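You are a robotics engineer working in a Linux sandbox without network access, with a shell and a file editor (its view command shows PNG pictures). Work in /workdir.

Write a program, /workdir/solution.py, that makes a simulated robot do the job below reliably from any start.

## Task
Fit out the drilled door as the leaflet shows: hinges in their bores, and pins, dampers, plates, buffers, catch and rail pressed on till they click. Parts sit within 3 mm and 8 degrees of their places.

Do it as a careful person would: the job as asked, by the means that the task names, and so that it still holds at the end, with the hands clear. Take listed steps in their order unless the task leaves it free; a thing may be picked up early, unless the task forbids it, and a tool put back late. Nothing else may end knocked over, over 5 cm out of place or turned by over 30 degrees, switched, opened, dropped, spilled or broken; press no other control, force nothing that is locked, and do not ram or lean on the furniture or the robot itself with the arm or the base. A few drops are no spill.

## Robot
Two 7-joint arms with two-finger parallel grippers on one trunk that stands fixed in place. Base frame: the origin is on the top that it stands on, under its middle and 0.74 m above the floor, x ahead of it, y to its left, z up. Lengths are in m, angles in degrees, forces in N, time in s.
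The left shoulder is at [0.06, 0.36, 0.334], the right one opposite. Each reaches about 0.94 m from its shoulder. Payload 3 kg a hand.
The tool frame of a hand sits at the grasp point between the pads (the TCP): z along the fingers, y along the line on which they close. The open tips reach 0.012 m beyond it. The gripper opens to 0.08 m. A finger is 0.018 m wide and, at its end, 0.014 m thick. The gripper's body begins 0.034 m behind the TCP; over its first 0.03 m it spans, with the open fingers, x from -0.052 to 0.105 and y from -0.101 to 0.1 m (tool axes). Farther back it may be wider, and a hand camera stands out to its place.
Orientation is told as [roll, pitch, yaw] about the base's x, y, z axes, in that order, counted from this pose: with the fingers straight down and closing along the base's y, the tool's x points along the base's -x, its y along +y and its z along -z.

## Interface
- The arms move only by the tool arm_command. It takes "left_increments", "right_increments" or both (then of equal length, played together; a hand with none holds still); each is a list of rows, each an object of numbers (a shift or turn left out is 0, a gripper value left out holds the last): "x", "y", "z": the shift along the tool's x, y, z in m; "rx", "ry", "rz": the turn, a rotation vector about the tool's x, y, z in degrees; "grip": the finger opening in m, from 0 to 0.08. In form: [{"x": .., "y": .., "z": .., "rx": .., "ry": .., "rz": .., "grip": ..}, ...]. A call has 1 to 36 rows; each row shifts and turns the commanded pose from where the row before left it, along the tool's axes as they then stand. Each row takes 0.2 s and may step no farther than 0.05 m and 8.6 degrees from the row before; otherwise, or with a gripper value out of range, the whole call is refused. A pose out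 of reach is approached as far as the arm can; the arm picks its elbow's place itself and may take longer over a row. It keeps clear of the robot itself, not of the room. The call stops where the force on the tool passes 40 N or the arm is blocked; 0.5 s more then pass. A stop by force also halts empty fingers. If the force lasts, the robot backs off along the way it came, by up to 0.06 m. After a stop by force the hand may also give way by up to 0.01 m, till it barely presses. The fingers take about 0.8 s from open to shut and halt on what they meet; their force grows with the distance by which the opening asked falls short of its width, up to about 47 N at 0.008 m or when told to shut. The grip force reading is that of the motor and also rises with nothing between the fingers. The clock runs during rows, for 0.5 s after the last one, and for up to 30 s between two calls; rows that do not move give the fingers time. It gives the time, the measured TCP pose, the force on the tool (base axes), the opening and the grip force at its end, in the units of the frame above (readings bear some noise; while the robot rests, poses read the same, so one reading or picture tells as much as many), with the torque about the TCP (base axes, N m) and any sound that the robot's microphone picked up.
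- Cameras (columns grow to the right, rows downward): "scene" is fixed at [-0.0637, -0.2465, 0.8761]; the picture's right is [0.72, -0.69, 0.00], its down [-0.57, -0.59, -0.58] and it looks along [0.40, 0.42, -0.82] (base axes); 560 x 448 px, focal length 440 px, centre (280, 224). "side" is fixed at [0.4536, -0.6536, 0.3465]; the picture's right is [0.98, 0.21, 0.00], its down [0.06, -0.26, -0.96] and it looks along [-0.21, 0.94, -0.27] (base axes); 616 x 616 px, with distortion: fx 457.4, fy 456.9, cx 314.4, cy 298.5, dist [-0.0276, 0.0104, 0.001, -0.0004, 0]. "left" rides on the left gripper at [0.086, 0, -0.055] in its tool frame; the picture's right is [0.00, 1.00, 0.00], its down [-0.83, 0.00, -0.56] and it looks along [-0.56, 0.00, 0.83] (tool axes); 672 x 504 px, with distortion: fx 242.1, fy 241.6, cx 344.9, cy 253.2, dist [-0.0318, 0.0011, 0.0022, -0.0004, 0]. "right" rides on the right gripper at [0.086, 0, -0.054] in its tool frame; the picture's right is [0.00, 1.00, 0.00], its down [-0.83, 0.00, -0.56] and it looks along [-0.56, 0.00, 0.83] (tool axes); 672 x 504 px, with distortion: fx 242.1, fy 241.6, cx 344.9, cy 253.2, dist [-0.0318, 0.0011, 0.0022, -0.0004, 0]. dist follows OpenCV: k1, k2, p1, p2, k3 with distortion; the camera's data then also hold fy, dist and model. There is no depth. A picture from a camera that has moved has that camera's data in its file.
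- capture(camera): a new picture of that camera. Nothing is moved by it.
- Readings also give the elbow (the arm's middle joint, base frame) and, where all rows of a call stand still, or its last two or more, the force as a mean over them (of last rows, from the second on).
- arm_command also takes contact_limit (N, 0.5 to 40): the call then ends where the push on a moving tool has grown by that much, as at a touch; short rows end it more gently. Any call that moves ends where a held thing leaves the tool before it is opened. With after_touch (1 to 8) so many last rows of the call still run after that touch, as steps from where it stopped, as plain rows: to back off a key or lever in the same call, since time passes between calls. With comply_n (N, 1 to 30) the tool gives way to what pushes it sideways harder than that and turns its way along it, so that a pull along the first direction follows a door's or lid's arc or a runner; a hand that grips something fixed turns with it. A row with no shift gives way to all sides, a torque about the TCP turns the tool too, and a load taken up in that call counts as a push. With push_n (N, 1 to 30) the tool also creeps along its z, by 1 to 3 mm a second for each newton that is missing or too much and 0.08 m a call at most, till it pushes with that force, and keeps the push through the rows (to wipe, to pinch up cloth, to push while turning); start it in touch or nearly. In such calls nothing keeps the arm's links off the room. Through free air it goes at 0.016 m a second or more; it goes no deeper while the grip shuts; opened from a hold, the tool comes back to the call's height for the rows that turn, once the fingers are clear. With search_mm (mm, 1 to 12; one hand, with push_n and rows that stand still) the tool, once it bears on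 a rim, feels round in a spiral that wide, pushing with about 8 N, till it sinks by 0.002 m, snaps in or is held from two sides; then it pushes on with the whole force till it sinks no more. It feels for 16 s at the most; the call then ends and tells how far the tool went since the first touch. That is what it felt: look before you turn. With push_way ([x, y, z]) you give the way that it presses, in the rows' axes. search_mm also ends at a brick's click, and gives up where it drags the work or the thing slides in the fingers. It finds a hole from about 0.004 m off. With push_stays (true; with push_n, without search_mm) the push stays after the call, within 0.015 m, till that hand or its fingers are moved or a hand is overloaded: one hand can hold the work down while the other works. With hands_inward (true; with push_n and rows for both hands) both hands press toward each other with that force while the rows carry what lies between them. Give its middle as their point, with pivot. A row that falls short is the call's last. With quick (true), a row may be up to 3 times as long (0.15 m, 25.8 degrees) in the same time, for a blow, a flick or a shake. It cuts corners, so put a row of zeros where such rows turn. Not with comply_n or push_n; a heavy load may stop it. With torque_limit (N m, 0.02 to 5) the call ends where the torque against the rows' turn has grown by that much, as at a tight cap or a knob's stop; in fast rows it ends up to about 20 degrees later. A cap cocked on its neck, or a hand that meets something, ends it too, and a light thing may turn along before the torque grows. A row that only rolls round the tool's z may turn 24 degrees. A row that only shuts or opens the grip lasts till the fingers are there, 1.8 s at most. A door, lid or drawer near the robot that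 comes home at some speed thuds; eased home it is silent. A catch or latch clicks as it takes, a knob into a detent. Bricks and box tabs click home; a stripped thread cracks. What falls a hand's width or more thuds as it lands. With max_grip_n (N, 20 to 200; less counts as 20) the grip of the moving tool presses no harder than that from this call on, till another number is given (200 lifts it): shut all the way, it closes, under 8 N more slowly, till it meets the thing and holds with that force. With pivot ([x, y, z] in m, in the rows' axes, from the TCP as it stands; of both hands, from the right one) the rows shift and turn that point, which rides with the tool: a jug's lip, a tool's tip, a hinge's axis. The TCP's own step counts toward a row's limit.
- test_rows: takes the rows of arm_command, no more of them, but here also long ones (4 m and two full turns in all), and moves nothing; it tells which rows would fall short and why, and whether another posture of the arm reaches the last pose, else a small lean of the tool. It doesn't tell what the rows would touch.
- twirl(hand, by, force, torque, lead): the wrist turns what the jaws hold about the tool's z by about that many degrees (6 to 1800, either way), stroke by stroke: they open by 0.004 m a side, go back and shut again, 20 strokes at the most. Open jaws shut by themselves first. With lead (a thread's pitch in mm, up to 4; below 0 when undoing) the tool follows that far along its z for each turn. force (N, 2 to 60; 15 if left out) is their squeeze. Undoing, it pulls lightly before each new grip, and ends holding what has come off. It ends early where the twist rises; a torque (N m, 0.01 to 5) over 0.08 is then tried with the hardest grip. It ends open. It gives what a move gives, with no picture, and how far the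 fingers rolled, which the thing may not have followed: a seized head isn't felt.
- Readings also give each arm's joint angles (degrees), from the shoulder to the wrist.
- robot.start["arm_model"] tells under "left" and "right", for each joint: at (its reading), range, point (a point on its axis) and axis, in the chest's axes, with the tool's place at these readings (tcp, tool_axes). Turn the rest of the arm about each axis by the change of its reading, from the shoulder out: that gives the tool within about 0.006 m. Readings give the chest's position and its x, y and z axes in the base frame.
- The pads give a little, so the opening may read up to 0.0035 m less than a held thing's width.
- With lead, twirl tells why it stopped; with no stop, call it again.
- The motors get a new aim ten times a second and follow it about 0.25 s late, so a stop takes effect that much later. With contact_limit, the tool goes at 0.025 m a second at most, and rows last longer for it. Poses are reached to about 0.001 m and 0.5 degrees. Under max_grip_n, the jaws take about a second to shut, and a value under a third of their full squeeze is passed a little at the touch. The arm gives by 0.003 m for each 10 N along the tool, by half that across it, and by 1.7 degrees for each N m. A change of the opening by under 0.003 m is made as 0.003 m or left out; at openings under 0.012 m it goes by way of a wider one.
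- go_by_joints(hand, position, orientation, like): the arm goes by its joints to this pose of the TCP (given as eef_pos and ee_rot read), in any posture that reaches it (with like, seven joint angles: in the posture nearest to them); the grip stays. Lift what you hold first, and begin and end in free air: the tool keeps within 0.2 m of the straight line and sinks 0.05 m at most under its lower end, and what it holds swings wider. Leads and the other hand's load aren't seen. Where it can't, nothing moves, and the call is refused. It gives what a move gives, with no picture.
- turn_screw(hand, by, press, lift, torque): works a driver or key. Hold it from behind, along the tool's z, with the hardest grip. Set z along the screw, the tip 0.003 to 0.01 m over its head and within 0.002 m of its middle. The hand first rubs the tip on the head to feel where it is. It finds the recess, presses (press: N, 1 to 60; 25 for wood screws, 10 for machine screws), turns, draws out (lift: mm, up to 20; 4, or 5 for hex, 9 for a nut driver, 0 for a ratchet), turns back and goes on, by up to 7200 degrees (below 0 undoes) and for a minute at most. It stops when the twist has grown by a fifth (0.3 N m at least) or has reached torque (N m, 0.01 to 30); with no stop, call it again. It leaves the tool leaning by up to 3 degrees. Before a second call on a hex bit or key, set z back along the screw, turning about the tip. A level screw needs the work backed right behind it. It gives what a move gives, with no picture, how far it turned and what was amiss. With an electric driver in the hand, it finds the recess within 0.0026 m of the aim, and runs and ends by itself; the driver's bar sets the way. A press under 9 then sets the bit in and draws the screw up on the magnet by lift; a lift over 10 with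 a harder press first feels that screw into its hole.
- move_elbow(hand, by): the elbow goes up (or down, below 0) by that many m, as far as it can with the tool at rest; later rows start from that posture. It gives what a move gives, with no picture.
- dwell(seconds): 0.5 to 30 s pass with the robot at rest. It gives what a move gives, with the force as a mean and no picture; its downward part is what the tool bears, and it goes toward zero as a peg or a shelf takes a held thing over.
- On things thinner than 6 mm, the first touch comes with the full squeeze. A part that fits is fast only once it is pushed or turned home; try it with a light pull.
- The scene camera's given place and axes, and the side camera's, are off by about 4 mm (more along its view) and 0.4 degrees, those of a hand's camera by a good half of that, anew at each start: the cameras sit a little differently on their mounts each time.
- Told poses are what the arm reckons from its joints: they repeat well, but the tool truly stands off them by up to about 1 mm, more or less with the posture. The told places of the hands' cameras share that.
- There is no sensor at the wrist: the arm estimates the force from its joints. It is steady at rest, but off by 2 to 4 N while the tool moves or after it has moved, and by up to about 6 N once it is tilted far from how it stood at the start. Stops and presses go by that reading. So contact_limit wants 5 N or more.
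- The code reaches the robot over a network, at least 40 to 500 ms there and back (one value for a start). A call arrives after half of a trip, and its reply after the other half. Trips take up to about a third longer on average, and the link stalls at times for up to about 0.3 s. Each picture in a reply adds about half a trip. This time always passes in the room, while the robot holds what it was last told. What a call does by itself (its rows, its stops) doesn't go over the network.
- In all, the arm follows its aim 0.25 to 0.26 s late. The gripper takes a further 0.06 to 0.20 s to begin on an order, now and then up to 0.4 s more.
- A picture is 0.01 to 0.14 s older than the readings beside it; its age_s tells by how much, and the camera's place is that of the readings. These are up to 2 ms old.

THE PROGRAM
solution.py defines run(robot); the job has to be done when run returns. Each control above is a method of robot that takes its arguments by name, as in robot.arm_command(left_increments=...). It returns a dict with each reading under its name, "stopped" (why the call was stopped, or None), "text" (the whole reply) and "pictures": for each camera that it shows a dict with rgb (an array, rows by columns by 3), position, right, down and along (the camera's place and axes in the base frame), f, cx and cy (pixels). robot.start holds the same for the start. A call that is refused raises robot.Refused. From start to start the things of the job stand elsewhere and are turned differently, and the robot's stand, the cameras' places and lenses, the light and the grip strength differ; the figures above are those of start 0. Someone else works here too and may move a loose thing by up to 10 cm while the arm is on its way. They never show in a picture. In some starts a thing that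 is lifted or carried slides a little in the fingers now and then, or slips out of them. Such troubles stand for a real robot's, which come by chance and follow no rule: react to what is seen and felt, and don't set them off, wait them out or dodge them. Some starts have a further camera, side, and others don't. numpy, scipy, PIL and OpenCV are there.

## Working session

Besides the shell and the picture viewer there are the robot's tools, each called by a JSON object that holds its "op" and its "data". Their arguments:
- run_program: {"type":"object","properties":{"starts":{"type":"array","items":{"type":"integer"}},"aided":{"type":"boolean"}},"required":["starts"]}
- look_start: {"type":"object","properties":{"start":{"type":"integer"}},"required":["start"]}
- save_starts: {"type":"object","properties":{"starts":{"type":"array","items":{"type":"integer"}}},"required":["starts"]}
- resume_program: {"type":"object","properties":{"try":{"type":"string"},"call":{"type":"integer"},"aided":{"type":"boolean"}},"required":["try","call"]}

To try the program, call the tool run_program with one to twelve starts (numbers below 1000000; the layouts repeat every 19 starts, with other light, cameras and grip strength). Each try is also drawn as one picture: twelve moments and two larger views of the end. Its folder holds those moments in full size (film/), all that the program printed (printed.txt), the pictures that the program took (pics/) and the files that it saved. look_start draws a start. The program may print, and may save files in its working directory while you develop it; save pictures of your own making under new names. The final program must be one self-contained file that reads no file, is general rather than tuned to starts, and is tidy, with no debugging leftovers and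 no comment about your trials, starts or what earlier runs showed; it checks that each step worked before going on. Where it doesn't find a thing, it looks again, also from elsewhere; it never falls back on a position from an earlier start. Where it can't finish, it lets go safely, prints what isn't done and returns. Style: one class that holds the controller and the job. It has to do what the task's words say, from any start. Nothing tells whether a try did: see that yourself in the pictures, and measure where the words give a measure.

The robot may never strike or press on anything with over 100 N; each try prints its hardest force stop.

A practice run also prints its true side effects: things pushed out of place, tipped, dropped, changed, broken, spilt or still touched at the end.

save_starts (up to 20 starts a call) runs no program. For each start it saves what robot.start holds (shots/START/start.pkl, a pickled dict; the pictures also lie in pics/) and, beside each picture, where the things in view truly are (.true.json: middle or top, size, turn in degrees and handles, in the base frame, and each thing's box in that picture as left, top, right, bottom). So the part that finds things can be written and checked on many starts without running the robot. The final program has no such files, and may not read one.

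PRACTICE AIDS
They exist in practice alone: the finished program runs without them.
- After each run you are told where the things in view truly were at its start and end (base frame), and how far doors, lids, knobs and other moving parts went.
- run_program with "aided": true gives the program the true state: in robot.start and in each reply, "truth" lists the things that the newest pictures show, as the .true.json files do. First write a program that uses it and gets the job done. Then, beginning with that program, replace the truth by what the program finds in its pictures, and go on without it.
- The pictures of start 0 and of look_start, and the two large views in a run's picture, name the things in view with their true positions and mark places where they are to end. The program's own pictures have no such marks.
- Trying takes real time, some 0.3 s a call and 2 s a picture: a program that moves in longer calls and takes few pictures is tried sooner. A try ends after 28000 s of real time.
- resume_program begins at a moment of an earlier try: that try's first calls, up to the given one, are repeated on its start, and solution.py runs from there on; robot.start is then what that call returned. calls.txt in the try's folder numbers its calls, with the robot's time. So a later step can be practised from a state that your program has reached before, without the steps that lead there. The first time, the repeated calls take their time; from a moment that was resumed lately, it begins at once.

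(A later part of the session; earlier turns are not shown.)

```bash
cd /workdir/dev; cat src/c_vis.py
```

```text
from b_things import *


# ---------------------------------------------------------------- seeing

def make_view(picture, correction, screens):
    axes = Rotation.from_matrix(np.transpose([picture[key] for key in ("right", "down", "along")])).as_rotvec(degrees=True)
    told = shift(1000 * np.array(picture["position"])) @ turn(axes)
    rgb = picture["rgb"].astype(np.float32)
    smooth = cv2.GaussianBlur(np.log(rgb + 25), (0, 0), 0.9)
    du, dv = (cv2.Sobel(smooth, -1, *order, scale=1 / 8) for order in ((1, 0), (0, 1)))
    tensor = np.dstack([(du * du - dv * dv).mean(2), (2 * du * dv).mean(2)])
    white = np.median(rgb[-50:], axis=(0, 1))
    red, green, blue = np.moveaxis(cv2.GaussianBlur(rgb, (0, 0), 0.7) * (white.mean() / white) + 8, 2, 0)
    hue, tinge = np.log(red / blue), np.log(green * green / red / blue)
    tints = np.dstack([np.minimum((80 - green) / 20, (0.3 - tinge) / 0.15) - np.maximum(abs(hue) - 0.3, 0) * 5,
                       (hue - 0.55) / 0.35, np.minimum(-hue - 0.35, np.log(blue / green)) / 0.25]).clip(0, 1)
    return Record(told=told, pose=told @ correction, rgb=rgb, tensor=tensor, tints=tints, screens=screens,
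                  noise=np.sqrt(np.median(norm(tensor, axis=2))), distortion=picture.get("dist", np.zeros(5)),
                  focus=np.array([picture["f"], picture.get("fy", picture["f"])]),
                  centre=np.array([picture["cx"], picture["cy"]]))


def project(view, points):
    local = (points - view.pose[:3, 3]) @ view.pose[:3, :3]
    x, y = np.moveaxis(np.clip(local[..., :2] / np.maximum(local[..., 2:], 1e-3), -2, 2), -1, 0)
    k1, k2, p1, p2, k3 = view.distortion
    r = x * x + y * y
    gain = 1 + r * (k1 + r * (k2 + r * k3))
    return np.stack([x * gain + 2 * p1 * x * y + p2 * (r + 2 * x * x),
                     y * gain + 2 * p2 * x * y + p1 * (r + 2 * y * y)], -1) * view.focus + view.centre


def sample(image, pixels):
    return cv2.remap(image, pixels.astype(np.float32), None, cv2.INTER_LINEAR)


def in_sight(view, points, screens):
    pixels = project(view, points)
    inside = ((pixels > 6) & (pixels < np.array(view.rgb.shape[1::-1]) - 7)).all(-1)
    eye, screens = view.pose[:3, 3], np.concatenate([view.screens, np.reshape(screens, (-1, 4, 4))])
    if inside.any():
        middle = points[inside].mean(0)
        spread, way = norm(points[inside] - middle, axis=1).max(), eye - middle
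        along = np.clip((screens[:, :3, 3] - middle) @ way / (way @ way), 0, 1)[:, None]
        near = norm(screens[:, :3, 3] - middle - along * way, axis=1) < spread + norm(screens[:, 3, :3], axis=1)
        inside[inside] = ~blocked(points[inside], eye, screens[near])
    return inside


def outline(form, poses, view, screens, every=1):
    """The edge samples of a shape at several poses, and which of them the view shows."""
    eyes = put(inv(poses), view.pose[None, :3, 3])
    edges = [np.broadcast_to(form.edges, (len(poses),) + form.edges.shape)]
    for solid in form.turned:
        x, y, _ = np.moveaxis((eyes - solid[:3, 3]) @ solid[:3, :3], 2, 0)
        flank = line(*np.outer([-1, 1], solid[:3, 2] * solid[3, 2]) + solid[:3, 3], form.step)
        for side in (1, -1):
            angle = np.arctan2(y, x) + side * np.arccos(np.minimum(1, solid[3, 0] / np.hypot(x, y)))
            offset = solid[3, 0] * np.stack([np.cos(angle), np.sin(angle)], 2) @ solid[:3, :2].T
            edges.append(flank + np.pad(offset, ((0, 0), (0, 0), (0, 4))))
    edges = np.concatenate(edges, 1)[:, ::every]
    own = edges[..., :3].reshape(-1, 3)
    shown = ~blocked(own, np.repeat(eyes[:, 0], edges.shape[1], 0), form.solids).reshape(edges.shape[:2])
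    points, ways = put(poses, edges[..., :3]), edges[..., 3:6] @ poses[:, :3, :3].transpose(0, 2, 1)
    shown[shown] = in_sight(view, points[shown], screens)
    pixels = project(view, points)
    normals = unit((project(view, points + ways / 2) - pixels)[..., ::-1] * [1, -1])
    lengths = every * edges[..., 6] * norm(np.cross(ways, unit(view.pose[:3, 3] - points)), axis=2)
    return points, pixels, normals, lengths * shown


def nearest_edges(view, pixels, normals, sigma):
    """For each sample, the offset in pixels of the likeliest picture edge, and the trust in it."""
    steps = np.arange(-2.5 * sigma - 1, 2.5 * sigma + 1.01, 0.5)
    tensor = sample(view.tensor, pixels[:, None] + steps[:, None] * normals[:, None])
    energy = norm(tensor, axis=2) + 1e-12
    u, v = normals.T[..., None]
    aligned = np.maximum((tensor[..., 0] * (u * u - v * v) + tensor[..., 1] * 2 * u * v) / energy, 0)[:, 1:-1]
    before, peak, after = np.sqrt([energy[:, :-2], energy[:, 1:-1], energy[:, 2:]])
    offset = steps[1:-1] + np.clip((before - after) / np.minimum(before - 2 * peak + after, -1e-9) / 4, -0.5, 0.5)
    trust = ((peak >= before) & (peak > after)) * aligned ** 2 * np.exp(-(offset / sigma) ** 2 / 2) / (
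        1 + (3 * view.noise / peak) ** 2)
    best = np.arange(len(pixels)), trust.argmax(1)
    return offset[best], trust[best]


def fit(form, pose, views, screens, slack=(20, 20, 20, 30, 30, 30), sigmas=(3, 2, 1.5, 1.2, 1, 0.8, 0.8),
        pinch=None, calibrate=False):
    """Moves a shape onto the edges in the views.

    Slack is how far it is expected to shift and turn: in the base's axes, or in those of the tool
    that pinches it. With calibrate, the mounting of the camera is corrected too.
    Gives the pose, and the matched and the visible edge length.
    """
    stiffness = 1 / np.square(tuple(slack) + ((4, 4, 6, 0.6, 0.6, 0.6) if calibrate else (1e-4,) * 6))
    total, axes = np.zeros(12), np.eye(3) if pinch is None else pinch[:3, :3]
    for sigma in sigmas:
        pivot = put(pose, form.middle) if pinch is None else put(pinch, 5 * Z)
        matrix, pull, matched, visible = np.diag(stiffness), -stiffness * total, 0, 0
        for view in views:
            edges = outline(form, pose[None], view, screens)
            points, pixels, normals, lengths = (part[edges[3] > 0] for part in edges)
            if len(points):
                offset, trust = nearest_edges(view, pixels, normals, sigma)
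                slope = 10 * ((project(view, points + np.eye(3)[:, None] / 10) - pixels) * normals).sum(2).T
                rows = np.c_[slope @ axes, np.radians(np.cross(points - pivot, slope)) @ axes,
                             -slope @ view.pose[:3, :3],
                             -np.radians(np.cross(points - view.pose[:3, 3], slope)) @ view.pose[:3, :3]]
                matrix += rows.T @ (rows * trust[:, None])
                pull += rows.T @ (trust * offset)
                matched, visible = matched + trust @ lengths, visible + lengths.sum()
        change = np.linalg.solve(matrix, pull)
        total += change
        pose = shift(pivot + axes @ change[:3]) @ turn(axes @ change[3:6]) @ shift(-pivot) @ pose
        for view in views if calibrate else ():
            view.pose = view.pose @ shift(change[6:9]) @ turn(change[9:])
    return pose, matched, visible


def colouring(form, poses, view, screens, nudges=np.zeros((1, 2))):
    """How well the tints in the view agree with the shape's spots, for each pose and each nudge in pixels."""
    score = np.zeros((len(poses), len(nudges)))
    for point, facing, tint in form.spots:
        points = put(poses, [point])[:, 0]
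        faces = (poses[:, :3, :3] @ facing * unit(view.pose[:3, 3] - points)).sum(1) >= 0.25 * norm(facing)
        seen = sample(view.tints, project(view, points)[:, None] + nudges)[..., tint]
        score += (faces & in_sight(view, points, screens))[:, None] * 24 * (seen - 0.65)
    return score


def sharpness(view, point):
    """The view's pixels per mm at a point."""
    return view.focus[0] / norm(view.pose[:3, 3] - point)


def sweep(form, poses, shifts, views, screens, tolerance):
    """A coarse score for each of the poses, moved by each of the small shifts."""
    middle, scores = put(poses, [form.middle]).mean((0, 1)), 0
    for view in views:
        _, pixels, normals, lengths = outline(form, poses, view, screens, every=1 + len(form.edges) // 130)
        nudges = project(view, middle + shifts) - project(view, middle)
        energy = norm(view.tensor, axis=2) + 1e-12
        strength = energy / (energy + (5 * view.noise) ** 2)
        angle = np.arctan2(view.tensor[..., 1], view.tensor[..., 0])
        size = 2 * int(tolerance * sharpness(view, middle) / 2 + 0.5) + 1
        maps = np.array([cv2.blur(cv2.dilate(strength * np.maximum(np.cos(angle - k * np.pi / 4), 0) ** 2,
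                                             np.ones((size, size))), (size, size)) for k in range(8)], np.float32)
        way = np.round(np.arctan2(normals[..., 1], normals[..., 0]) * 8 / np.pi).astype(int) % 8
        i, j = np.nonzero(lengths)
        stride = [1, maps.shape[2]]
        index = way[i, j] * maps[0].size + np.round(pixels[i, j]).astype(int) @ stride
        score = colouring(form, poses, view, screens, nudges)
        for k, nudge in enumerate(np.round(nudges).astype(int) @ stride):
            score[:, k] += np.bincount(i, lengths[i, j] * (maps.take(index + nudge, mode="clip") - 0.45), len(poses))
        scores = scores + score / len(views)
    return scores


def rating(form, pose, views, screens):
    """How strongly the views speak for a shape at a pose, in mm of edge."""
    total = 0
    for view in views:
        _, pixels, normals, lengths = (part[0] for part in outline(form, pose[None], view, screens))
        total += lengths @ (nearest_edges(view, pixels, normals, 1.3)[1] - 0.3)
        total += colouring(form, pose[None], view, screens).item()
    return total / len(views)


def floor(points, solids):
    """The height of the highest of the upright solids under each point."""
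    local = (points - solids[:, None, :3, 3]) @ solids[:, :3, :3]
    under = (abs(local[..., :2]) <= solids[:, 3:, :2]).all(2)
    return (under * (solids[:, 2, 3:] + solids[:, 3, 2:3])).max(0)


def resting_poses(form, spot, supports):
    """Poses in which the shape could rest about a spot: flat, leaning over a step, or stuck in a hole."""
    around = spot + put(turn(Z, np.arange(0, 360, 45)), [[0.8 * form.radius, 0, 0]])[:, 0]
    heights = floor(around, supports)
    downhill = (heights.mean() - heights) @ (around - spot)
    leans = [(np.eye(4), height) for height in np.unique(np.round(np.r_[heights, floor(spot[None], supports)]))]
    if np.ptp(heights) > 3 and not form.shaft:
        leans.append((turn(unit(np.cross(Z, downhill)), 22), heights.min()))
    groups = []
    for down, (lean, height) in product(form.rests, leans):
        upright = np.eye(4)
        upright[:3, :3] = Rotation.align_vectors([-Z], [down])[0].as_matrix()
        is_round = len(form.turned) == 2 and abs(down[2]) == 1
        poses = lean @ turn(Z, np.arange(0, 1 if is_round else 360, 10.0)) @ upright @ shift(-form.middle)
        lowest = put(poses, form.edges[:, :3])[..., 2].min(1)
        groups.append(shift(spot * [1, 1, 0] + np.outer(height - lowest, Z)) @ poses)
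        if form.shaft and down[2] == -1 and height > 20:
            groups += [at(z=-depth) @ groups[-1] for depth in (form.shaft / 2, form.shaft)]
    return groups


def recognise(forms, spot, views, supports, screens, reach=12, coarse=1, hints=()):
    """The likeliest (rating, shape, pose) readings of the thing near a spot, best first."""
    shifts = grid(reach, reach, 2 * coarse).reshape(-1, 3)
    shifts = shifts[norm(shifts, axis=1) <= reach + coarse]
    guesses = []
    for form in forms:
        groups = resting_poses(form, spot, supports)
        scores = sweep(form, np.concatenate(groups), shifts, views, screens, 1.5 * coarse)
        best = []
        for poses, score in zip(groups, np.split(scores, np.cumsum([len(poses) for poses in groups]))):
            for _ in range(min(2, len(poses))):
                i, j = np.unravel_index(score.argmax(), score.shape)
                best.append((score[i, j], form, shift(shifts[j]) @ poses[i]))
                score[np.arange(i - 3, i + 4) % len(score)] = -np.inf
        guesses += sorted(best, key=lambda guess: -guess[0])[:6]
    guesses.sort(key=lambda guess: -guess[0])
    readings = []
    for form, pose in [guess[1:] for guess in guesses[:8 // coarse]] + list(hints):
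        pose = fit(form, pose, views, screens, (3 * coarse, 3 * coarse, 1.5, 4, 4, 8),
                   (5,) * (coarse - 1) + (2.5, 2, 1.5, 1.2, 1))[0]
        readings.append((rating(form, pose, views, screens), form, pose))
    return sorted(readings, key=lambda reading: -reading[0])


def without(view, things, screens):
    """A copy of the view that lacks the edges of known things."""
    known = np.zeros(view.tensor.shape, np.float32)
    for thing in things:
        _, pixels, normals, lengths = (part[0] for part in outline(thing.shape, thing.pose[None], view, screens))
        half = 0.7 * thing.shape.step * sharpness(view, thing.pose[:3, 3]) + 1
        for pixel, (u, v) in zip(pixels[lengths > 0], normals[lengths > 0]):
            ends = np.round([pixel + half * np.array([v, -u]), pixel - half * np.array([v, -u])]).astype(int)
            cv2.line(known, *ends.tolist(), (u * u - v * v, 2 * u * v), 7)
    alike = (known * view.tensor).sum(2, keepdims=True) > 0.5 * norm(view.tensor, axis=2, keepdims=True)
    return Record(**{**vars(view), "tensor": view.tensor * ~alike})


def grid(half_x, half_y, step):
    """A table of level points about the origin."""
    x, y = (step * np.arange(-(half // step), half // step + 1) for half in (half_x, half_y))
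    return np.stack(np.meshgrid(x, y, [0.0], indexing="ij"), -1)[:, :, 0]


def locate(form, guess, reach, views, screens):
    """The pose of a large shape that stands within reach of a guess, and the share of its edges that match."""
    poses = combine(shift(grid(*reach, 24)), guess, turn(Z, np.arange(-12, 13, 3)))
    shifts = grid(8, 8, 8).reshape(-1, 3)
    scores = sweep(form, poses, shifts, views, screens, 9)
    fits = [fit(form, shift(shifts[scores[i].argmax()]) @ poses[i], views, screens, (20, 20, 0.001, 0.001, 0.001, 5),
                (5, 5, 4, 3, 2.5, 2, 1.5, 1.5)) for i in np.argsort(-scores.max(1))[:5]]
    pose, matched, visible = max(fits, key=lambda result: result[1])
    return pose, matched / (visible + 100)


def prominence(points, views, screens):
    """How much each point of a table of points 3 mm apart stands out in all views, by each tint and by edges."""
    total, weights = 0, 0.05
    for view in views:
        energy, way = norm(view.tensor, axis=2), view.pose[:3, 3] - points
        cues = sample(np.dstack([view.tints, energy / (energy + 0.045 ** 2)]), project(view, points))
        weight = (in_sight(view, points.reshape(-1, 3), screens).reshape(way.shape[:2])
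                  * (view.focus[0] * way[..., 2] / (way ** 2).sum(2)) ** 2)[..., None]
        total, weights = total + weight * np.sqrt(cv2.GaussianBlur(cues, (0, 0), 1.2)), weights + weight
    cues = (total / weights) ** 2
    return np.dstack([cv2.GaussianBlur(cues[..., :3], (0, 0), 0.8), cv2.GaussianBlur(cues[..., 3], (0, 0), 3.5)])


def clearest(views, point, screens, count):
    """Those of the views that show a point and what is round it best."""
    around = point + grid(8, 8, 8).reshape(-1, 3)
    worth = np.array([in_sight(view, around, screens).mean() * sharpness(view, point)
                      * unit(view.pose[:3, 3] - point)[2] for view in views])
    return [views[i] for i in np.argsort(-worth)[:count] if worth[i] > 0.4 * worth.max()]


def settled(form, pose, up=Z):
    """The pose, made to lie flat if it nearly does. A plate's ends look alike: its top is taken to point up."""
    if form is PLATE and pose[:3, 2] @ up < 0:
        pose = pose @ form.flip
    for down in -Z, *form.rests:
        lean = np.cross(pose[:3, :3] @ unit(down), -Z)
        if pose[2, :3] @ unit(down) < -0.995:
            pivot = put(pose, form.middle)
            return shift(pivot) @ turn(np.degrees(lean)) @ shift(-pivot) @ pose
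    return pose


def discover(points, ground, views, supports, screens):
    """The (rating, shape, pose) of the small parts that the views show on the given ground."""
    readings = []
    kinds = ([PIN], [BUFFER], [CATCH], [HINGE, DAMPER, PLATE])
    for forms, score, least in zip(kinds, np.moveaxis(prominence(points, views, screens), 2, 0), (0.27, 0.3, 0.15, 0.27)):
        score = score * ground
        peaks = (score == cv2.dilate(score, np.ones((7, 7)))) & (score > least)
        for spot, peak in zip(points[peaks], score[peaks]):
            best = clearest(views, spot, screens, 4)
            found = recognise(forms, spot, best, supports, screens, 0.3 * forms[0].radius + 4)[:1] if best else []
            readings += found
    parts = []
    for rated, form, pose in sorted(readings, key=lambda reading: -reading[0]):
        if rated > 0.9 * form.radius and all(clearance(place(pose, form.solids), place(other_pose, other.solids))
                                             > (-0.5 if other.shaft else 3) for _, other, other_pose in parts):
            parts.append((rated, form, settled(form, pose)))
    return parts
```

```bash
cd /workdir/dev; sed -n 1,480p src/d_ctl.py
```

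```text
from c_vis import *

# ---------------------------------------------------------------- the controller and the job

CAMERA = at(86, 0, -55) @ turn(Y, -34) @ turn(Z, 90)
STAND_OFF, HOVER = 35, 14
SIDEWAYS_GIVE = 0.15


def ceiling(height):
    """The space under a height, for the arms to keep out of while it is not known what stands there."""
    return box(0, 900, -1000, 1000, 0, height)


def tilt(poses):
    """How far the tools point away from straight down."""
    return np.degrees(np.arccos(np.clip(-poses[..., 2, 2], -1, 1)))


def crowding(gap, least, scale):
    """The cost of coming this close to something."""
    return np.where(gap > least, 3 * np.exp((least - np.maximum(gap, least)) / scale), np.inf)


def centre(thing):
    return put(thing.pose, thing.shape.middle)


class DoorFitter:
    def __init__(self, robot):
        self.robot = robot
        self.random = np.random.default_rng(0)
        self.arms, self.fixed = [], [TABLE, *TRUNK]
        for name, model in robot.start["arm_model"].items():
            sign = np.sign(model["axis"][0][2])
            shoulder = 1000 * np.add(robot.start["chest position"], model["point"][1])
            self.arms.append(Record(name=name, signs=np.array([sign, 1] * 3 + [sign]), limits=np.array(model["range"]),
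                                    shoulder=shoulder, side=np.sign(shoulder[1]), correction=np.eye(4), load=None,
                                    parked=np.array([-45, -30, 0, 141, 0, 69, 0.0]), refused=[], balks=0))
            foot = shift(shoulder * [1, 1, 0])
            self.fixed += [cylinder(66, 0, 280, foot), cylinder(98, 0, 150, foot), box(-160, -40, -95, 95, 0, 120, foot)]
        self.unknown = ceiling(290)
        self.board = self.door = self.leaflet = None
        self.parts, self.mislaid, self.doubts = [], [], []
        self.seats = [Record(shape=form, pose=pose, part=None, done=False, steps=0) for form, pose in SEATS]
        self.door_in_doubt = False
        self.clicks = self.snags = 0
        self.note(robot.start)

    # ------------------------------------------------------------ what is where

    def things(self, *but):
        return [thing for thing in (self.board, self.door, self.leaflet, *self.parts)
                if thing and not any(thing is one for one in but)]

    def scenery(self, *but):
        return np.concatenate([self.fixed] + [place(thing.pose, thing.shape.solids) for thing in self.things(*but)])

    def supports(self):
        return np.concatenate([[TABLE]] + [place(thing.pose, thing.shape.solids) for thing in (self.board, self.door)])

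    def other(self, arm):
        return self.arms[arm is self.arms[0]]

    def body(self, arm):
        upper, lower, _ = arm_solids(arm, arm.joints)
        return np.concatenate([upper, lower, place(arm.pose, hand_solids(arm.opening))])

    def add_part(self, form, pose, score):
        self.parts.append(Record(shape=form, pose=pose, rating=score, seat=None, tries=0, moves=0))
        self.log("found", form.name, centre(self.parts[-1]), score)
        return self.parts[-1]

    def relocate(self, thing, pose):
        for part in self.parts if thing is self.door else ():
            if part.seat:
                part.pose = pose @ inv(thing.pose) @ part.pose
        thing.pose = pose

    def lose(self, part):
        """Forgets a part and marks the place for a new look."""
        self.parts = [one for one in self.parts if one is not part]
        self.mislaid.append(centre(part) * [1, 1, 0])
        self.unseat(part)

    def unseat(self, part):
        if part.seat:
            part.seat.part, part.seat.done, part.seat = None, False, None

    def note(self, reply):
        for arm in self.arms:
            roll, pitch, yaw = reply[arm.name + "_ee_rot"]
            pose = (shift(1000 * np.array(reply[arm.name + "_eef_pos"]))
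                    @ turn(Z, yaw) @ turn(Y, pitch) @ turn(X, roll) @ DOWN)
            if arm.load:
                arm.load.pose = pose @ inv(arm.pose) @ arm.load.pose
            arm.pose = pose
            arm.joints = np.array(reply[arm.name + "_joint angles"])
            arm.opening = 1000 * reply[arm.name + "_finger_gap"]
            arm.force = np.array(reply[arm.name + "_contact_force"])
        self.clicks += sum(row.count("snap") + row.count("click") for row in reply["text"].splitlines()
                           if row.startswith("heard"))
        for arm in self.arms:
            if arm.load and arm.opening < 1.5:
                part, arm.load = arm.load, None
                self.lose(part)
                raise Setback("the %s has slipped away" % part.shape.name)
        return reply

    # ------------------------------------------------------------ moving

    def command(self, arm, rows, **options):
        return self.note(self.robot.arm_command(**{arm.name + "_increments": rows}, **options))

    def glide(self, arm, goal, step=15, **options):
        """Moves the tool in a straight line; tells whether the move ran to its end."""
        change = inv(arm.pose) @ goal
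        spin = turn_vector(change)
        count = int(max(norm(change[:3, 3]) / step, norm(spin) / 6)) + 1
        rows = [dict(zip(("x", "y", "z", "rx", "ry", "rz"),
                         np.r_[put(turn(spin, -i / count), change[:3, 3]) / 1000 / count, spin / count].tolist()))
                for i in range(count)]
        return not self.command(arm, rows, **options)["stopped"]

    def steer(self, arm, goal):
        """Brings the tool precisely to a pose close by, through free air."""
        for tolerance in 0.4, 0.6, 0.8:
            self.glide(arm, goal)
            if norm((arm.pose - goal)[:2, 3]) < tolerance:
                return
        if norm((arm.pose - goal)[:3, 3]) > 2:
            raise Setback("the hand does not get where it should")

    def lift(self, arm, height):
        if height > 0:
            self.glide(arm, at(z=height) @ arm.pose)

    def grip(self, arm, opening):
        self.command(arm, [{"grip": float(min(opening, 80)) / 1000}])

    def spread(self, arm):
        """Opens the fingers out of the camera's view, well above the table."""
        if arm.opening < 70 and not arm.load:
            self.lift(arm, 115 - arm.pose[2, 3])
            self.grip(arm, 80)

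    def carried(self, arm):
        """The solids of the hand and its load, in the tool's frame."""
        load = [place(inv(arm.pose) @ arm.load.pose, arm.load.shape.solids)] if arm.load else []
        return np.concatenate([hand_solids(arm.opening), *load])

    def gateway(self, arm, pose, like, rise=0):
        """Where a free, straight way up from a tool pose leaves the low space, and the joint angles there."""
        carried = self.carried(arm)
        if not rise and not 0 < -clearance(place(pose, carried), self.unknown) < 150:
            return pose, None
        slants = np.vstack([Z, unit(Z / 10 - pose[:3, 2]), (turn(Z, np.arange(0, 360, 45)) @ turn(Y, 20))[:, :3, 2],
                            unit(Z + self.random.uniform(-1, 1, (60, 3)) * [1, 1, 0])])
        spins = self.random.normal(0, 14, slants.shape) * (np.arange(len(slants)) >= 10)[:, None]
        depth = -clearance(place(pose @ turn(spins), carried), self.unknown)
        moves = slants * (np.clip(depth, rise, 160)[:, None] + 4) / np.maximum(slants[:, 2:], 0.55)
        trails = shift(np.linspace(0, moves, 9, axis=1)) @ pose @ turn(np.linspace(0, spins, 9, axis=1))
        gaps = clearance(place(trails, carried), [*self.scenery(arm.load), *self.body(self.other(arm))])
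        joints, cost = best_postures(arm, trails[:, -1], like, pull=0.03)
        cost += (3 * np.exp(-gaps[:, 1:].min(1) / 4) + 3 * np.exp(-gaps[:, -1] / 8) + 5 * (1 - slants[:, 2])
                 + norm(spins, axis=1) / 12 + spins.any(1))
        return trails[cost.argmin(), -1], joints[cost.argmin()] if np.isfinite(cost.min()) else None

    def room(self, arm, joints):
        """The clearance of the arm and its load at each of these joint angles: from things and from the unknown."""
        upper, lower, tool = arm_solids(arm, joints)
        lower, partner = np.concatenate([lower, place(tool, self.carried(arm))], 1), self.body(self.other(arm))
        known = clearance(lower, np.concatenate([self.scenery(arm.load), partner]))
        return np.array([np.minimum(known, clearance(upper, partner)), clearance(lower, self.unknown)])

    def passable(self, arm, start, end):
        """Whether the direct way keeps well clear of things, and leaves and enters the low space steeply."""
        joints = np.linspace(start, end, int(abs(end - start).max() / 1.5) + 4)
        if any(abs(joints[3:] - refused).max(1).min() < min(8, abs(start - refused).max()) for refused in arm.refused):
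            return False
        spots, room = arm_frames(arm, joints)[-1][:, :2, 3], self.room(arm, joints)
        needed = [room[:, [i]] + [norm(joints - joints[i], axis=1) / 2, 2 * norm(spots - spots[i], axis=1) - 30]
                  for i in (0, -1)]
        return (room > np.minimum(np.minimum(*needed), [[20], [0]]) - 1.5).all()

    def route(self, arm, goal):
        """Joint angles to pass through on a free and low way to the goal, or None."""
        if self.passable(arm, arm.joints, goal):
            return [goal]
        ends = np.array([arm.joints, goal])
        tools = arm_frames(arm, ends)[-1]
        raised = combine(shift(np.outer([25, 50, 80, 120, 200], Z)), tools)
        backed = (tools @ shift(np.outer([40, 100], -Z))[:, None]).reshape(-1, 4, 4)
        spots = self.random.uniform([250, -350, 120], [480, 350, 400], (60, 3)) + arm.shoulder * Y / 2
        aloft = shift(spots) @ turn(Z, self.random.uniform(-150, 150, 60)) @ DOWN
        between = np.linspace(*ends, 7)[1:-1].repeat(8, 0) + self.random.normal(0, 8, (40, 7))
        arched = arm_frames(arm, between)[-1]
        arched[:, 2, 3] = np.maximum(arched[:, 2, 3], self.random.uniform(130, 330, 40))
        nodes, cost = best_postures(arm, np.concatenate([raised, backed, aloft, arched]),
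                                    np.concatenate([np.tile(ends, (37, 1)), between]), pull=0.05)
        nodes = nodes[np.isfinite(cost)]
        nodes = np.concatenate([ends, nodes[(self.room(arm, nodes).T > [10, 0]).all(1)]])
        toll = 15 + arm_frames(arm, nodes)[-1][:, 2, 3] / (4 if arm.load else 20)
        queue, reached = [(0, 0, [0])], set()
        while queue:
            _, spent, path = heapq.heappop(queue)
            if path[-1] in reached or len(path) > 1 and not self.passable(arm, *nodes[path[-2:]]):
                continue
            if path[-1] == 1:
                return list(nodes[path[1:]])
            reached.add(path[-1])
            for i in set(range(len(nodes))) - reached if len(path) < 6 else ():
                total = spent + norm(nodes[i] - nodes[path[-1]]) + toll[i] * (i != 1)
                heapq.heappush(queue, (total + norm(nodes[i] - goal), total, path + [i]))

    def swing(self, arm, goal):
        """Goes straight to these joint angles in short legs; tells whether it arrived."""
        for joints in np.linspace(arm.joints, goal, int(abs(goal - arm.joints)[:6].max() / 55) + 2)[1:]:
            tool = arm_frames(arm, joints)[-1]
            angles = Rotation.from_matrix((tool @ DOWN)[:3, :3]).as_euler("xyz", degrees=True)
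            try:
                reply = self.note(self.robot.go_by_joints(hand=arm.name, position=(tool[:3, 3] / 1000).tolist(),
                                                          orientation=angles.tolist(), like=joints.tolist()))
            except self.robot.Refused:
                arm.refused = arm.refused[-5:] + [joints]
                return False
            if reply["stopped"] or abs(arm.joints - joints).max() > 40:
                return False
        return True

    def travel(self, arm, goal):
        """Goes to these joint angles round all that is known; tells whether it arrived."""
        way_out, joints = self.gateway(arm, arm.pose, arm.joints, rise=50 * (arm.balks == 3))
        if joints is not None:
            self.glide(arm, way_out, step=20)
        route = self.route(arm, goal)
        arrived = bool(route) and all(self.swing(arm, joints) for joints in route)
        arm.balks = 0 if arrived else arm.balks % 3 + 1
        return arrived

    def go_above(self, arm, pose, like=None):
        """Goes to where the straight way down to a pose begins; tells whether any of that way is left."""
        for _ in range(3):
            joints, cost = best_postures(arm, pose[None], *((arm.joints, 0) if like is None else (like, 0.1)))
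            entry = self.gateway(arm, pose, joints[0])[1]
            if np.isfinite(cost[0]) and self.travel(arm, joints[0] if entry is None else entry):
                return entry is not None
        raise Setback("no free way for the %s arm" % arm.name)

    def go_to(self, arm, pose, like=None):
        if self.go_above(arm, pose, like) and not self.glide(arm, pose):
            raise Setback("the %s hand is stopped on its way" % arm.name)

    def go_near(self, arm, pose, like):
        """Goes straight to a pose if that is a short, free way, and else through the open space."""
        change = inv(arm.pose) @ pose
        trail = arm.pose @ shift(np.linspace(0, change[:3, 3], 12)) @ turn(np.linspace(0, turn_vector(change), 12))
        gaps = clearance(place(trail, self.carried(arm)), self.scenery(arm.load))
        if norm(change[:3, 3]) > 110 or abs(like - arm.joints).max() > 50 or gaps.min() < min(gaps[0], gaps[-1], 6) - 1:
            self.go_to(arm, pose, like)
        else:
            self.glide(arm, pose)

    def park(self, arm):
        if abs(arm.joints - arm.parked).max() > 10:
            self.go_to(arm, arm_frames(arm, arm.parked)[-1], arm.parked)

    # ------------------------------------------------------------ looking

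    def capture(self, arm):
        picture = self.robot.capture(camera=arm.name)["pictures"][arm.name]
        own = self.body(arm)
        own = own[norm(own[:, :3, 3] - put(arm.pose, CAMERA[:3, 3]), axis=1) > 50]
        return make_view(picture, arm.correction, np.concatenate([own, self.body(self.other(arm))]))

    def observe(self, arm, points, distance, count, target=None):
        """Takes pictures that show the points from about that distance and from different sides."""
        screens = np.concatenate([self.scenery(target), self.body(self.other(arm))])
        views, draw, size = [], self.random.uniform, 300
        while len(views) < count and size < 3000:
            tools = turn(Z, draw(-180, 180, size)) @ DOWN @ turn(Y, draw(-25, 45, size)) @ turn(X, draw(-20, 20, size))
            bearing = unit(np.c_[draw(-0.5, 0.5, size), draw(-0.45, 0.1, size), np.ones(size)])
            aim = put(CAMERA, bearing * distance * draw(0.9, 1.1 + size / 3000, (size, 1)))
            tools = shift(self.random.choice(points, size)) @ tools @ shift(-aim)
            hands = place(tools, hand_solids(arm.opening))
            tools = tools[(clearance(hands, screens) >= 20) & (clearance(hands, self.unknown) > 2)]
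            joints, cost = best_postures(arm, tools, arm.joints, pull=0.008)
            local = put(inv(tools @ CAMERA), points)
            worth = (abs(local[..., 0]) < 1.1 * local[..., 2]) & (abs(local[..., 1] / local[..., 2] + 0.35) < 0.55)
            worth = worth * np.minimum(1, distance / norm(local, axis=2)) ** 2
            eyes = (tools @ CAMERA)[:, None, :3, 3] + 0 * points
            for view in views:
                alike = (unit(eyes - points) * unit(view.pose[:3, 3] - points)).sum(2)
                near = np.minimum(1, distance / norm(view.pose[:3, 3] - points, axis=1)) ** 2
                worth *= 1 - in_sight(view, points, screens) * near * (0.4 + 0.55 * np.exp(4 * (alike - 1)))
            for i in np.nonzero(np.isfinite(cost))[0]:
                worth[i] *= ~blocked(points, eyes[i], screens)
            cost -= 3 * np.log(worth.mean(1) + 1e-9)
            order = np.argsort(cost)[:40]
            order = order[cost[order] < 40]
            if any(self.travel(arm, joints[i]) for i in order[self.room(arm, joints[order])[0] > 12][:4]):
                views.append(self.capture(arm))
            else:
                size *= 3
        if not views:
            raise Setback("no place to look from")
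        return views

    def close_views(self, arm, part, count):
        """Pictures of a part from near by, without the edges of other things."""
        views = self.observe(arm, centre(part) + grid(6, 6, 6).reshape(-1, 3)[::2] + 3 * Z, 150, count, part)
        return [without(view, self.things(part), self.scenery()) for view in views]

    def refit(self, thing, views, slack=(3, 3, 0.3, 0.02, 0.02, 1), sigmas=(4, 3, 2, 1.5, 1, 0.8), pinch=None):
        """Corrects a thing's pose by these views; tells whether they agree that it is there."""
        pose, matched, visible = fit(thing.shape, thing.pose, views, self.scenery(thing), slack, sigmas, pinch)
        self.log("refit", thing.shape.name, (pose - thing.pose)[:3, 3], turn_vector(pose @ inv(thing.pose)), matched, visible)
        if matched < (0.45 if thing is self.door else 0.3) * (visible - 20):
            return False
        self.relocate(thing, pose)
        return True

    def find_workplace(self):
        """Finds the board, the door and the leaflet from above."""
        for arm in self.arms:
            self.lift(arm, 350 - arm.pose[2, 3])
        views = []
        for x, y in ((330, 150), (390, 0), (360, 300)):
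            for arm in self.arms:
                self.park(self.other(arm))
                self.go_to(arm, at(x, y * arm.side, 380) @ DOWN)
                views.append(self.capture(arm))
            board = locate(BOARD, at(310, 0, 9), (72, 336), views, ())
            door = locate(DOOR, board[0] @ at(z=18), (48, 48), views, ())
            leaflet = locate(LEAFLET, board[0] @ at(170, 0, -9), (72, 120), views, ())
            self.log("workplace", [(pose[:3, 3], turn_vector(pose)[2].round(1), round(share, 2)) for pose, share in (board, door, leaflet)])
            if min(board[1], door[1], leaflet[1]) > 0.3:
                self.board, self.door, self.leaflet = (Record(shape=form, pose=found[0]) for form, found in (
                    (BOARD, board), (DOOR, door), (LEAFLET, leaflet)))
                self.unknown = ceiling(88)
                self.fixed += [box(-400, 600, 650 * side, 1100 * side, -9, 150, board[0]) for side in (1, -1)]
                return
        raise Setback("the door is not to be seen")

    def calibrate(self, arm):
        """Learns how the camera sits on the hand, by turning the hand above the door."""
        self.park(self.other(arm))
        poses = combine(self.door.pose, shift(grid(20, 90, 20) + 105 * Z), turn(Z, np.arange(0, 360, 45)), DOWN)
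        joints, cost = best_postures(arm, poses, arm.joints, pull=0)
        turns = np.repeat(joints[np.argsort(cost)[:60], None], 4, 1)
        turns[..., 6] = arm.limits[6].mean() + np.array([-130, -45, 45, 130])
        room = self.room(arm, turns.reshape(-1, 7))[0].reshape(-1, 4)
        views = [self.capture(arm) for joints in turns[(room > 15).sum(1).argmax()]
                 if self.room(arm, joints[None])[0, 0] > 15 and self.travel(arm, joints)]
        pose, matched, visible = fit(DOOR, self.door.pose, views, self.scenery(self.door), (20, 20, 0.001, 0.2, 0.2, 5),
                                     (6, 5, 4, 3, 2, 1.5, 1, 1, 0.8, 0.8), calibrate=True)
        if len(views) < 3 or matched < 0.4 * visible:
            raise Setback("the %s camera cannot be calibrated" % arm.name)
        arm.correction = inv(views[0].told) @ views[0].pose
        self.door.pose = shift(pose[:3, 3]) @ turn(Z, turn_vector(pose)[2])
        self.log("calibrated", len(views), matched / visible, pose[:3, 3], turn_vector(pose), arm.correction[:3, 3], turn_vector(arm.correction) * 10)

    def survey(self, arm, middle, reach, count):
        """Looks over an area afresh and notes the loose parts in it."""
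        self.park(self.other(arm))
        self.spread(arm)
        points = grid(*reach, 3) + middle
        points[..., 2] = floor(points.reshape(-1, 3), self.supports()).reshape(points.shape[:2]) + 7
        ground = clearance(place(shift(points), [cylinder(1, 0, 1)]),
                           [*self.fixed[1:], *place(self.leaflet.pose, LEAFLET.solids)], 8.0) > 6
        views = self.observe(arm, points[::14, ::14][ground[::14, ::14]] + 15 * Z, 250, count)
        for thing in self.board, self.door, self.leaflet:
            self.refit(thing, views, (3, 3, 0.001, 0.001, 0.001, 1))
        self.parts = [part for part in self.parts
                      if part.seat or (abs(centre(part) - middle)[:2] > np.subtract(reach, 15)).any()]
        if not any(part.shape is RAIL for part in self.parts):
            self.find_rail(views, points[8::16, 8::16][ground[8::16, 8::16]])
        screens = self.scenery()
        views = [without(view, self.things(), screens) for view in views]
        for rated, form, pose in discover(points, ground, views, self.supports(), screens):
            if all(clearance(place(pose, form.solids), place(part.pose, part.shape.solids)) > -1 for part in self.parts):
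                self.add_part(form, pose, rated)

    def find_rail(self, views, spots):
        """Looks for the rail in its rack, and else lying about the spots."""
        rail = self.add_part(RAIL, self.board.pose @ at(0, -315, 5) @ turn(Z, 90), 0)
        if self.refit(rail, views, (1, 1, 0.5, 1, 1, 0.5)):
            return
        self.parts.pop()
        screens = self.scenery()
        views = [without(view, self.things(), screens) for view in views]
        readings = [reading for spot in spots if (best := clearest(views, spot, screens, 2))
                    for reading in recognise([RAIL], spot, best, self.supports(), screens, 32, coarse=4)]
        rated, _, pose = max(readings, key=lambda reading: reading[0], default=(0, RAIL, None))
        if rated > RAIL.radius:
            self.add_part(RAIL, settled(RAIL, pose), rated)

    def survey_table(self):
        for arm in self.arms:
            self.survey(arm, put(self.board.pose, [15, 275 * arm.side, 0]), (315, 300), 7)

    def handiest(self, spot):
        """The arm that is best placed to look at a spot; after setbacks, at times the other one."""
        arm = min(self.arms, key=lambda arm: abs(norm((spot - arm.shoulder)[:2]) - 450))
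        return self.other(arm) if self.snags % 4 == 3 else arm

    def look_round(self):
        """Looks afresh at the place from which a part has gone."""
        spot = self.mislaid[-1]
        self.survey(self.handiest(spot), spot, (140, 140), 4)
        self.doubts.append(self.mislaid.pop())

    def find_door(self, arm):
        """Finds the door again from above."""
        self.park(self.other(arm))
        views = self.observe(arm, put(self.door.pose, grid(110, 170, 55).reshape(-1, 3) + 2 * Z), 260, 3)
        if not self.refit(self.door, views, (5, 5, 0.001, 0.001, 0.001, 2)):
            pose, share = locate(DOOR, self.door.pose, (120, 120), views, ())
            if share < 0.3:
                raise Setback("the door is not to be seen")
            self.relocate(self.door, pose)
        self.door_in_doubt = False
        for seat in self.seats:
            if seat.shape is HINGE and seat.part and not self.pinned(seat):
                self.check_hinge(seat.part, views)

    def pinned(self, cup):
        return any(seat.part and seat.shape is PIN and norm((seat.pose - cup.pose)[:3, 3]) < 40 for seat in self.seats)

    def check_hinge(self, part, views):
        """A hinge that has turned or risen in its bore counts as loose again."""
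        poses = combine(part.pose, shift(np.outer([0, 5, 10], Z)), turn(Z, np.arange(-30, 31, 5)))
        scores = sweep(HINGE, poses, np.zeros((1, 3)), views, self.scenery(part), 2)
        pose = fit(HINGE, poses[scores.argmax()], views, self.scenery(part), (1, 1, 2, 3, 3, 5))[0]
        error = inv(part.pose) @ pose
        self.log("hinge off by", error[:3, 3], turn_vector(error))
        if error[2, 3] > 3 or abs(turn_vector(error)[2]) > 4:
            part.pose = pose
            self.unseat(part)

    def examine(self, part):
        """What the thing at a part's place is and how it lies, seen from close by; None if there is nothing."""
        arm = self.handiest(centre(part))
        self.park(self.other(arm))
        self.spread(arm)
        views, form = self.close_views(arm, part, 3), part.shape
        readings = recognise(() if form is RAIL else SMALL_PARTS, centre(part), views, self.supports(),
                             self.scenery(part), hints=[(form, part.pose), (form, part.pose @ form.flip)])
        self.log("inspect", form.name, [(round(r), f.name, round(p[2, 2], 1)) for r, f, p in readings[:4]], put(readings[0][2], readings[0][1].middle))
        rated, form, pose = readings[0]
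        if rated > 0.9 * form.radius:
            return rated, form, settled(form, pose, Z / 2 + part.pose[:3, 2] * (part.shape is form))

    def inspect(self, part):
        """Makes sure of a loose part before it is taken."""
        reading = self.examine(part)
        if not reading:
            self.lose(part)
            raise Setback("the %s is not where it was" % part.shape.name)
        part.rating, part.shape, part.pose = reading

    # ------------------------------------------------------------ planning

    def ways(self, arm, poses, grasps, part, rise, least=0.4, pull=0):
        """For each grasp, the easiest of the part's poses to use it at: cost, pose and joint angles.

        The hand has to be free to rise by so much and to back off along its fingers.
        """
        obstacles = self.scenery(part)
        tools, which = combine(poses, grasps["pose"]), np.tile(np.arange(len(grasps)), len(poses))
        alive = np.nonzero((tilt(tools) < 50) & (abs(tools[:, 2, 1]) < 0.45))[0]
        hands = hands_of(grasps)
        snug = clearance(place(tools[alive], hands[which[alive]]), obstacles, 4.0)
        alive, snug = alive[snug > least], snug[snug > least]
        tools, which = tools[alive], which[alive]
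        gap = np.min([clearance(place(moved, hands[which]), obstacles, 7.0) for moved in (
            at(z=4) @ tools, at(z=rise / 2) @ tools, at(z=rise) @ tools, tools @ at(z=-STAND_OFF / 2),
            tools @ at(z=-STAND_OFF))], 0)
        joints, strain = best_postures(arm, tools, arm.joints, pull)
        strain += blocked(tools[:, :3, 3] + 2 * Z, (tools @ at(z=-STAND_OFF / 2) @ CAMERA)[:, :3, 3], obstacles)
```

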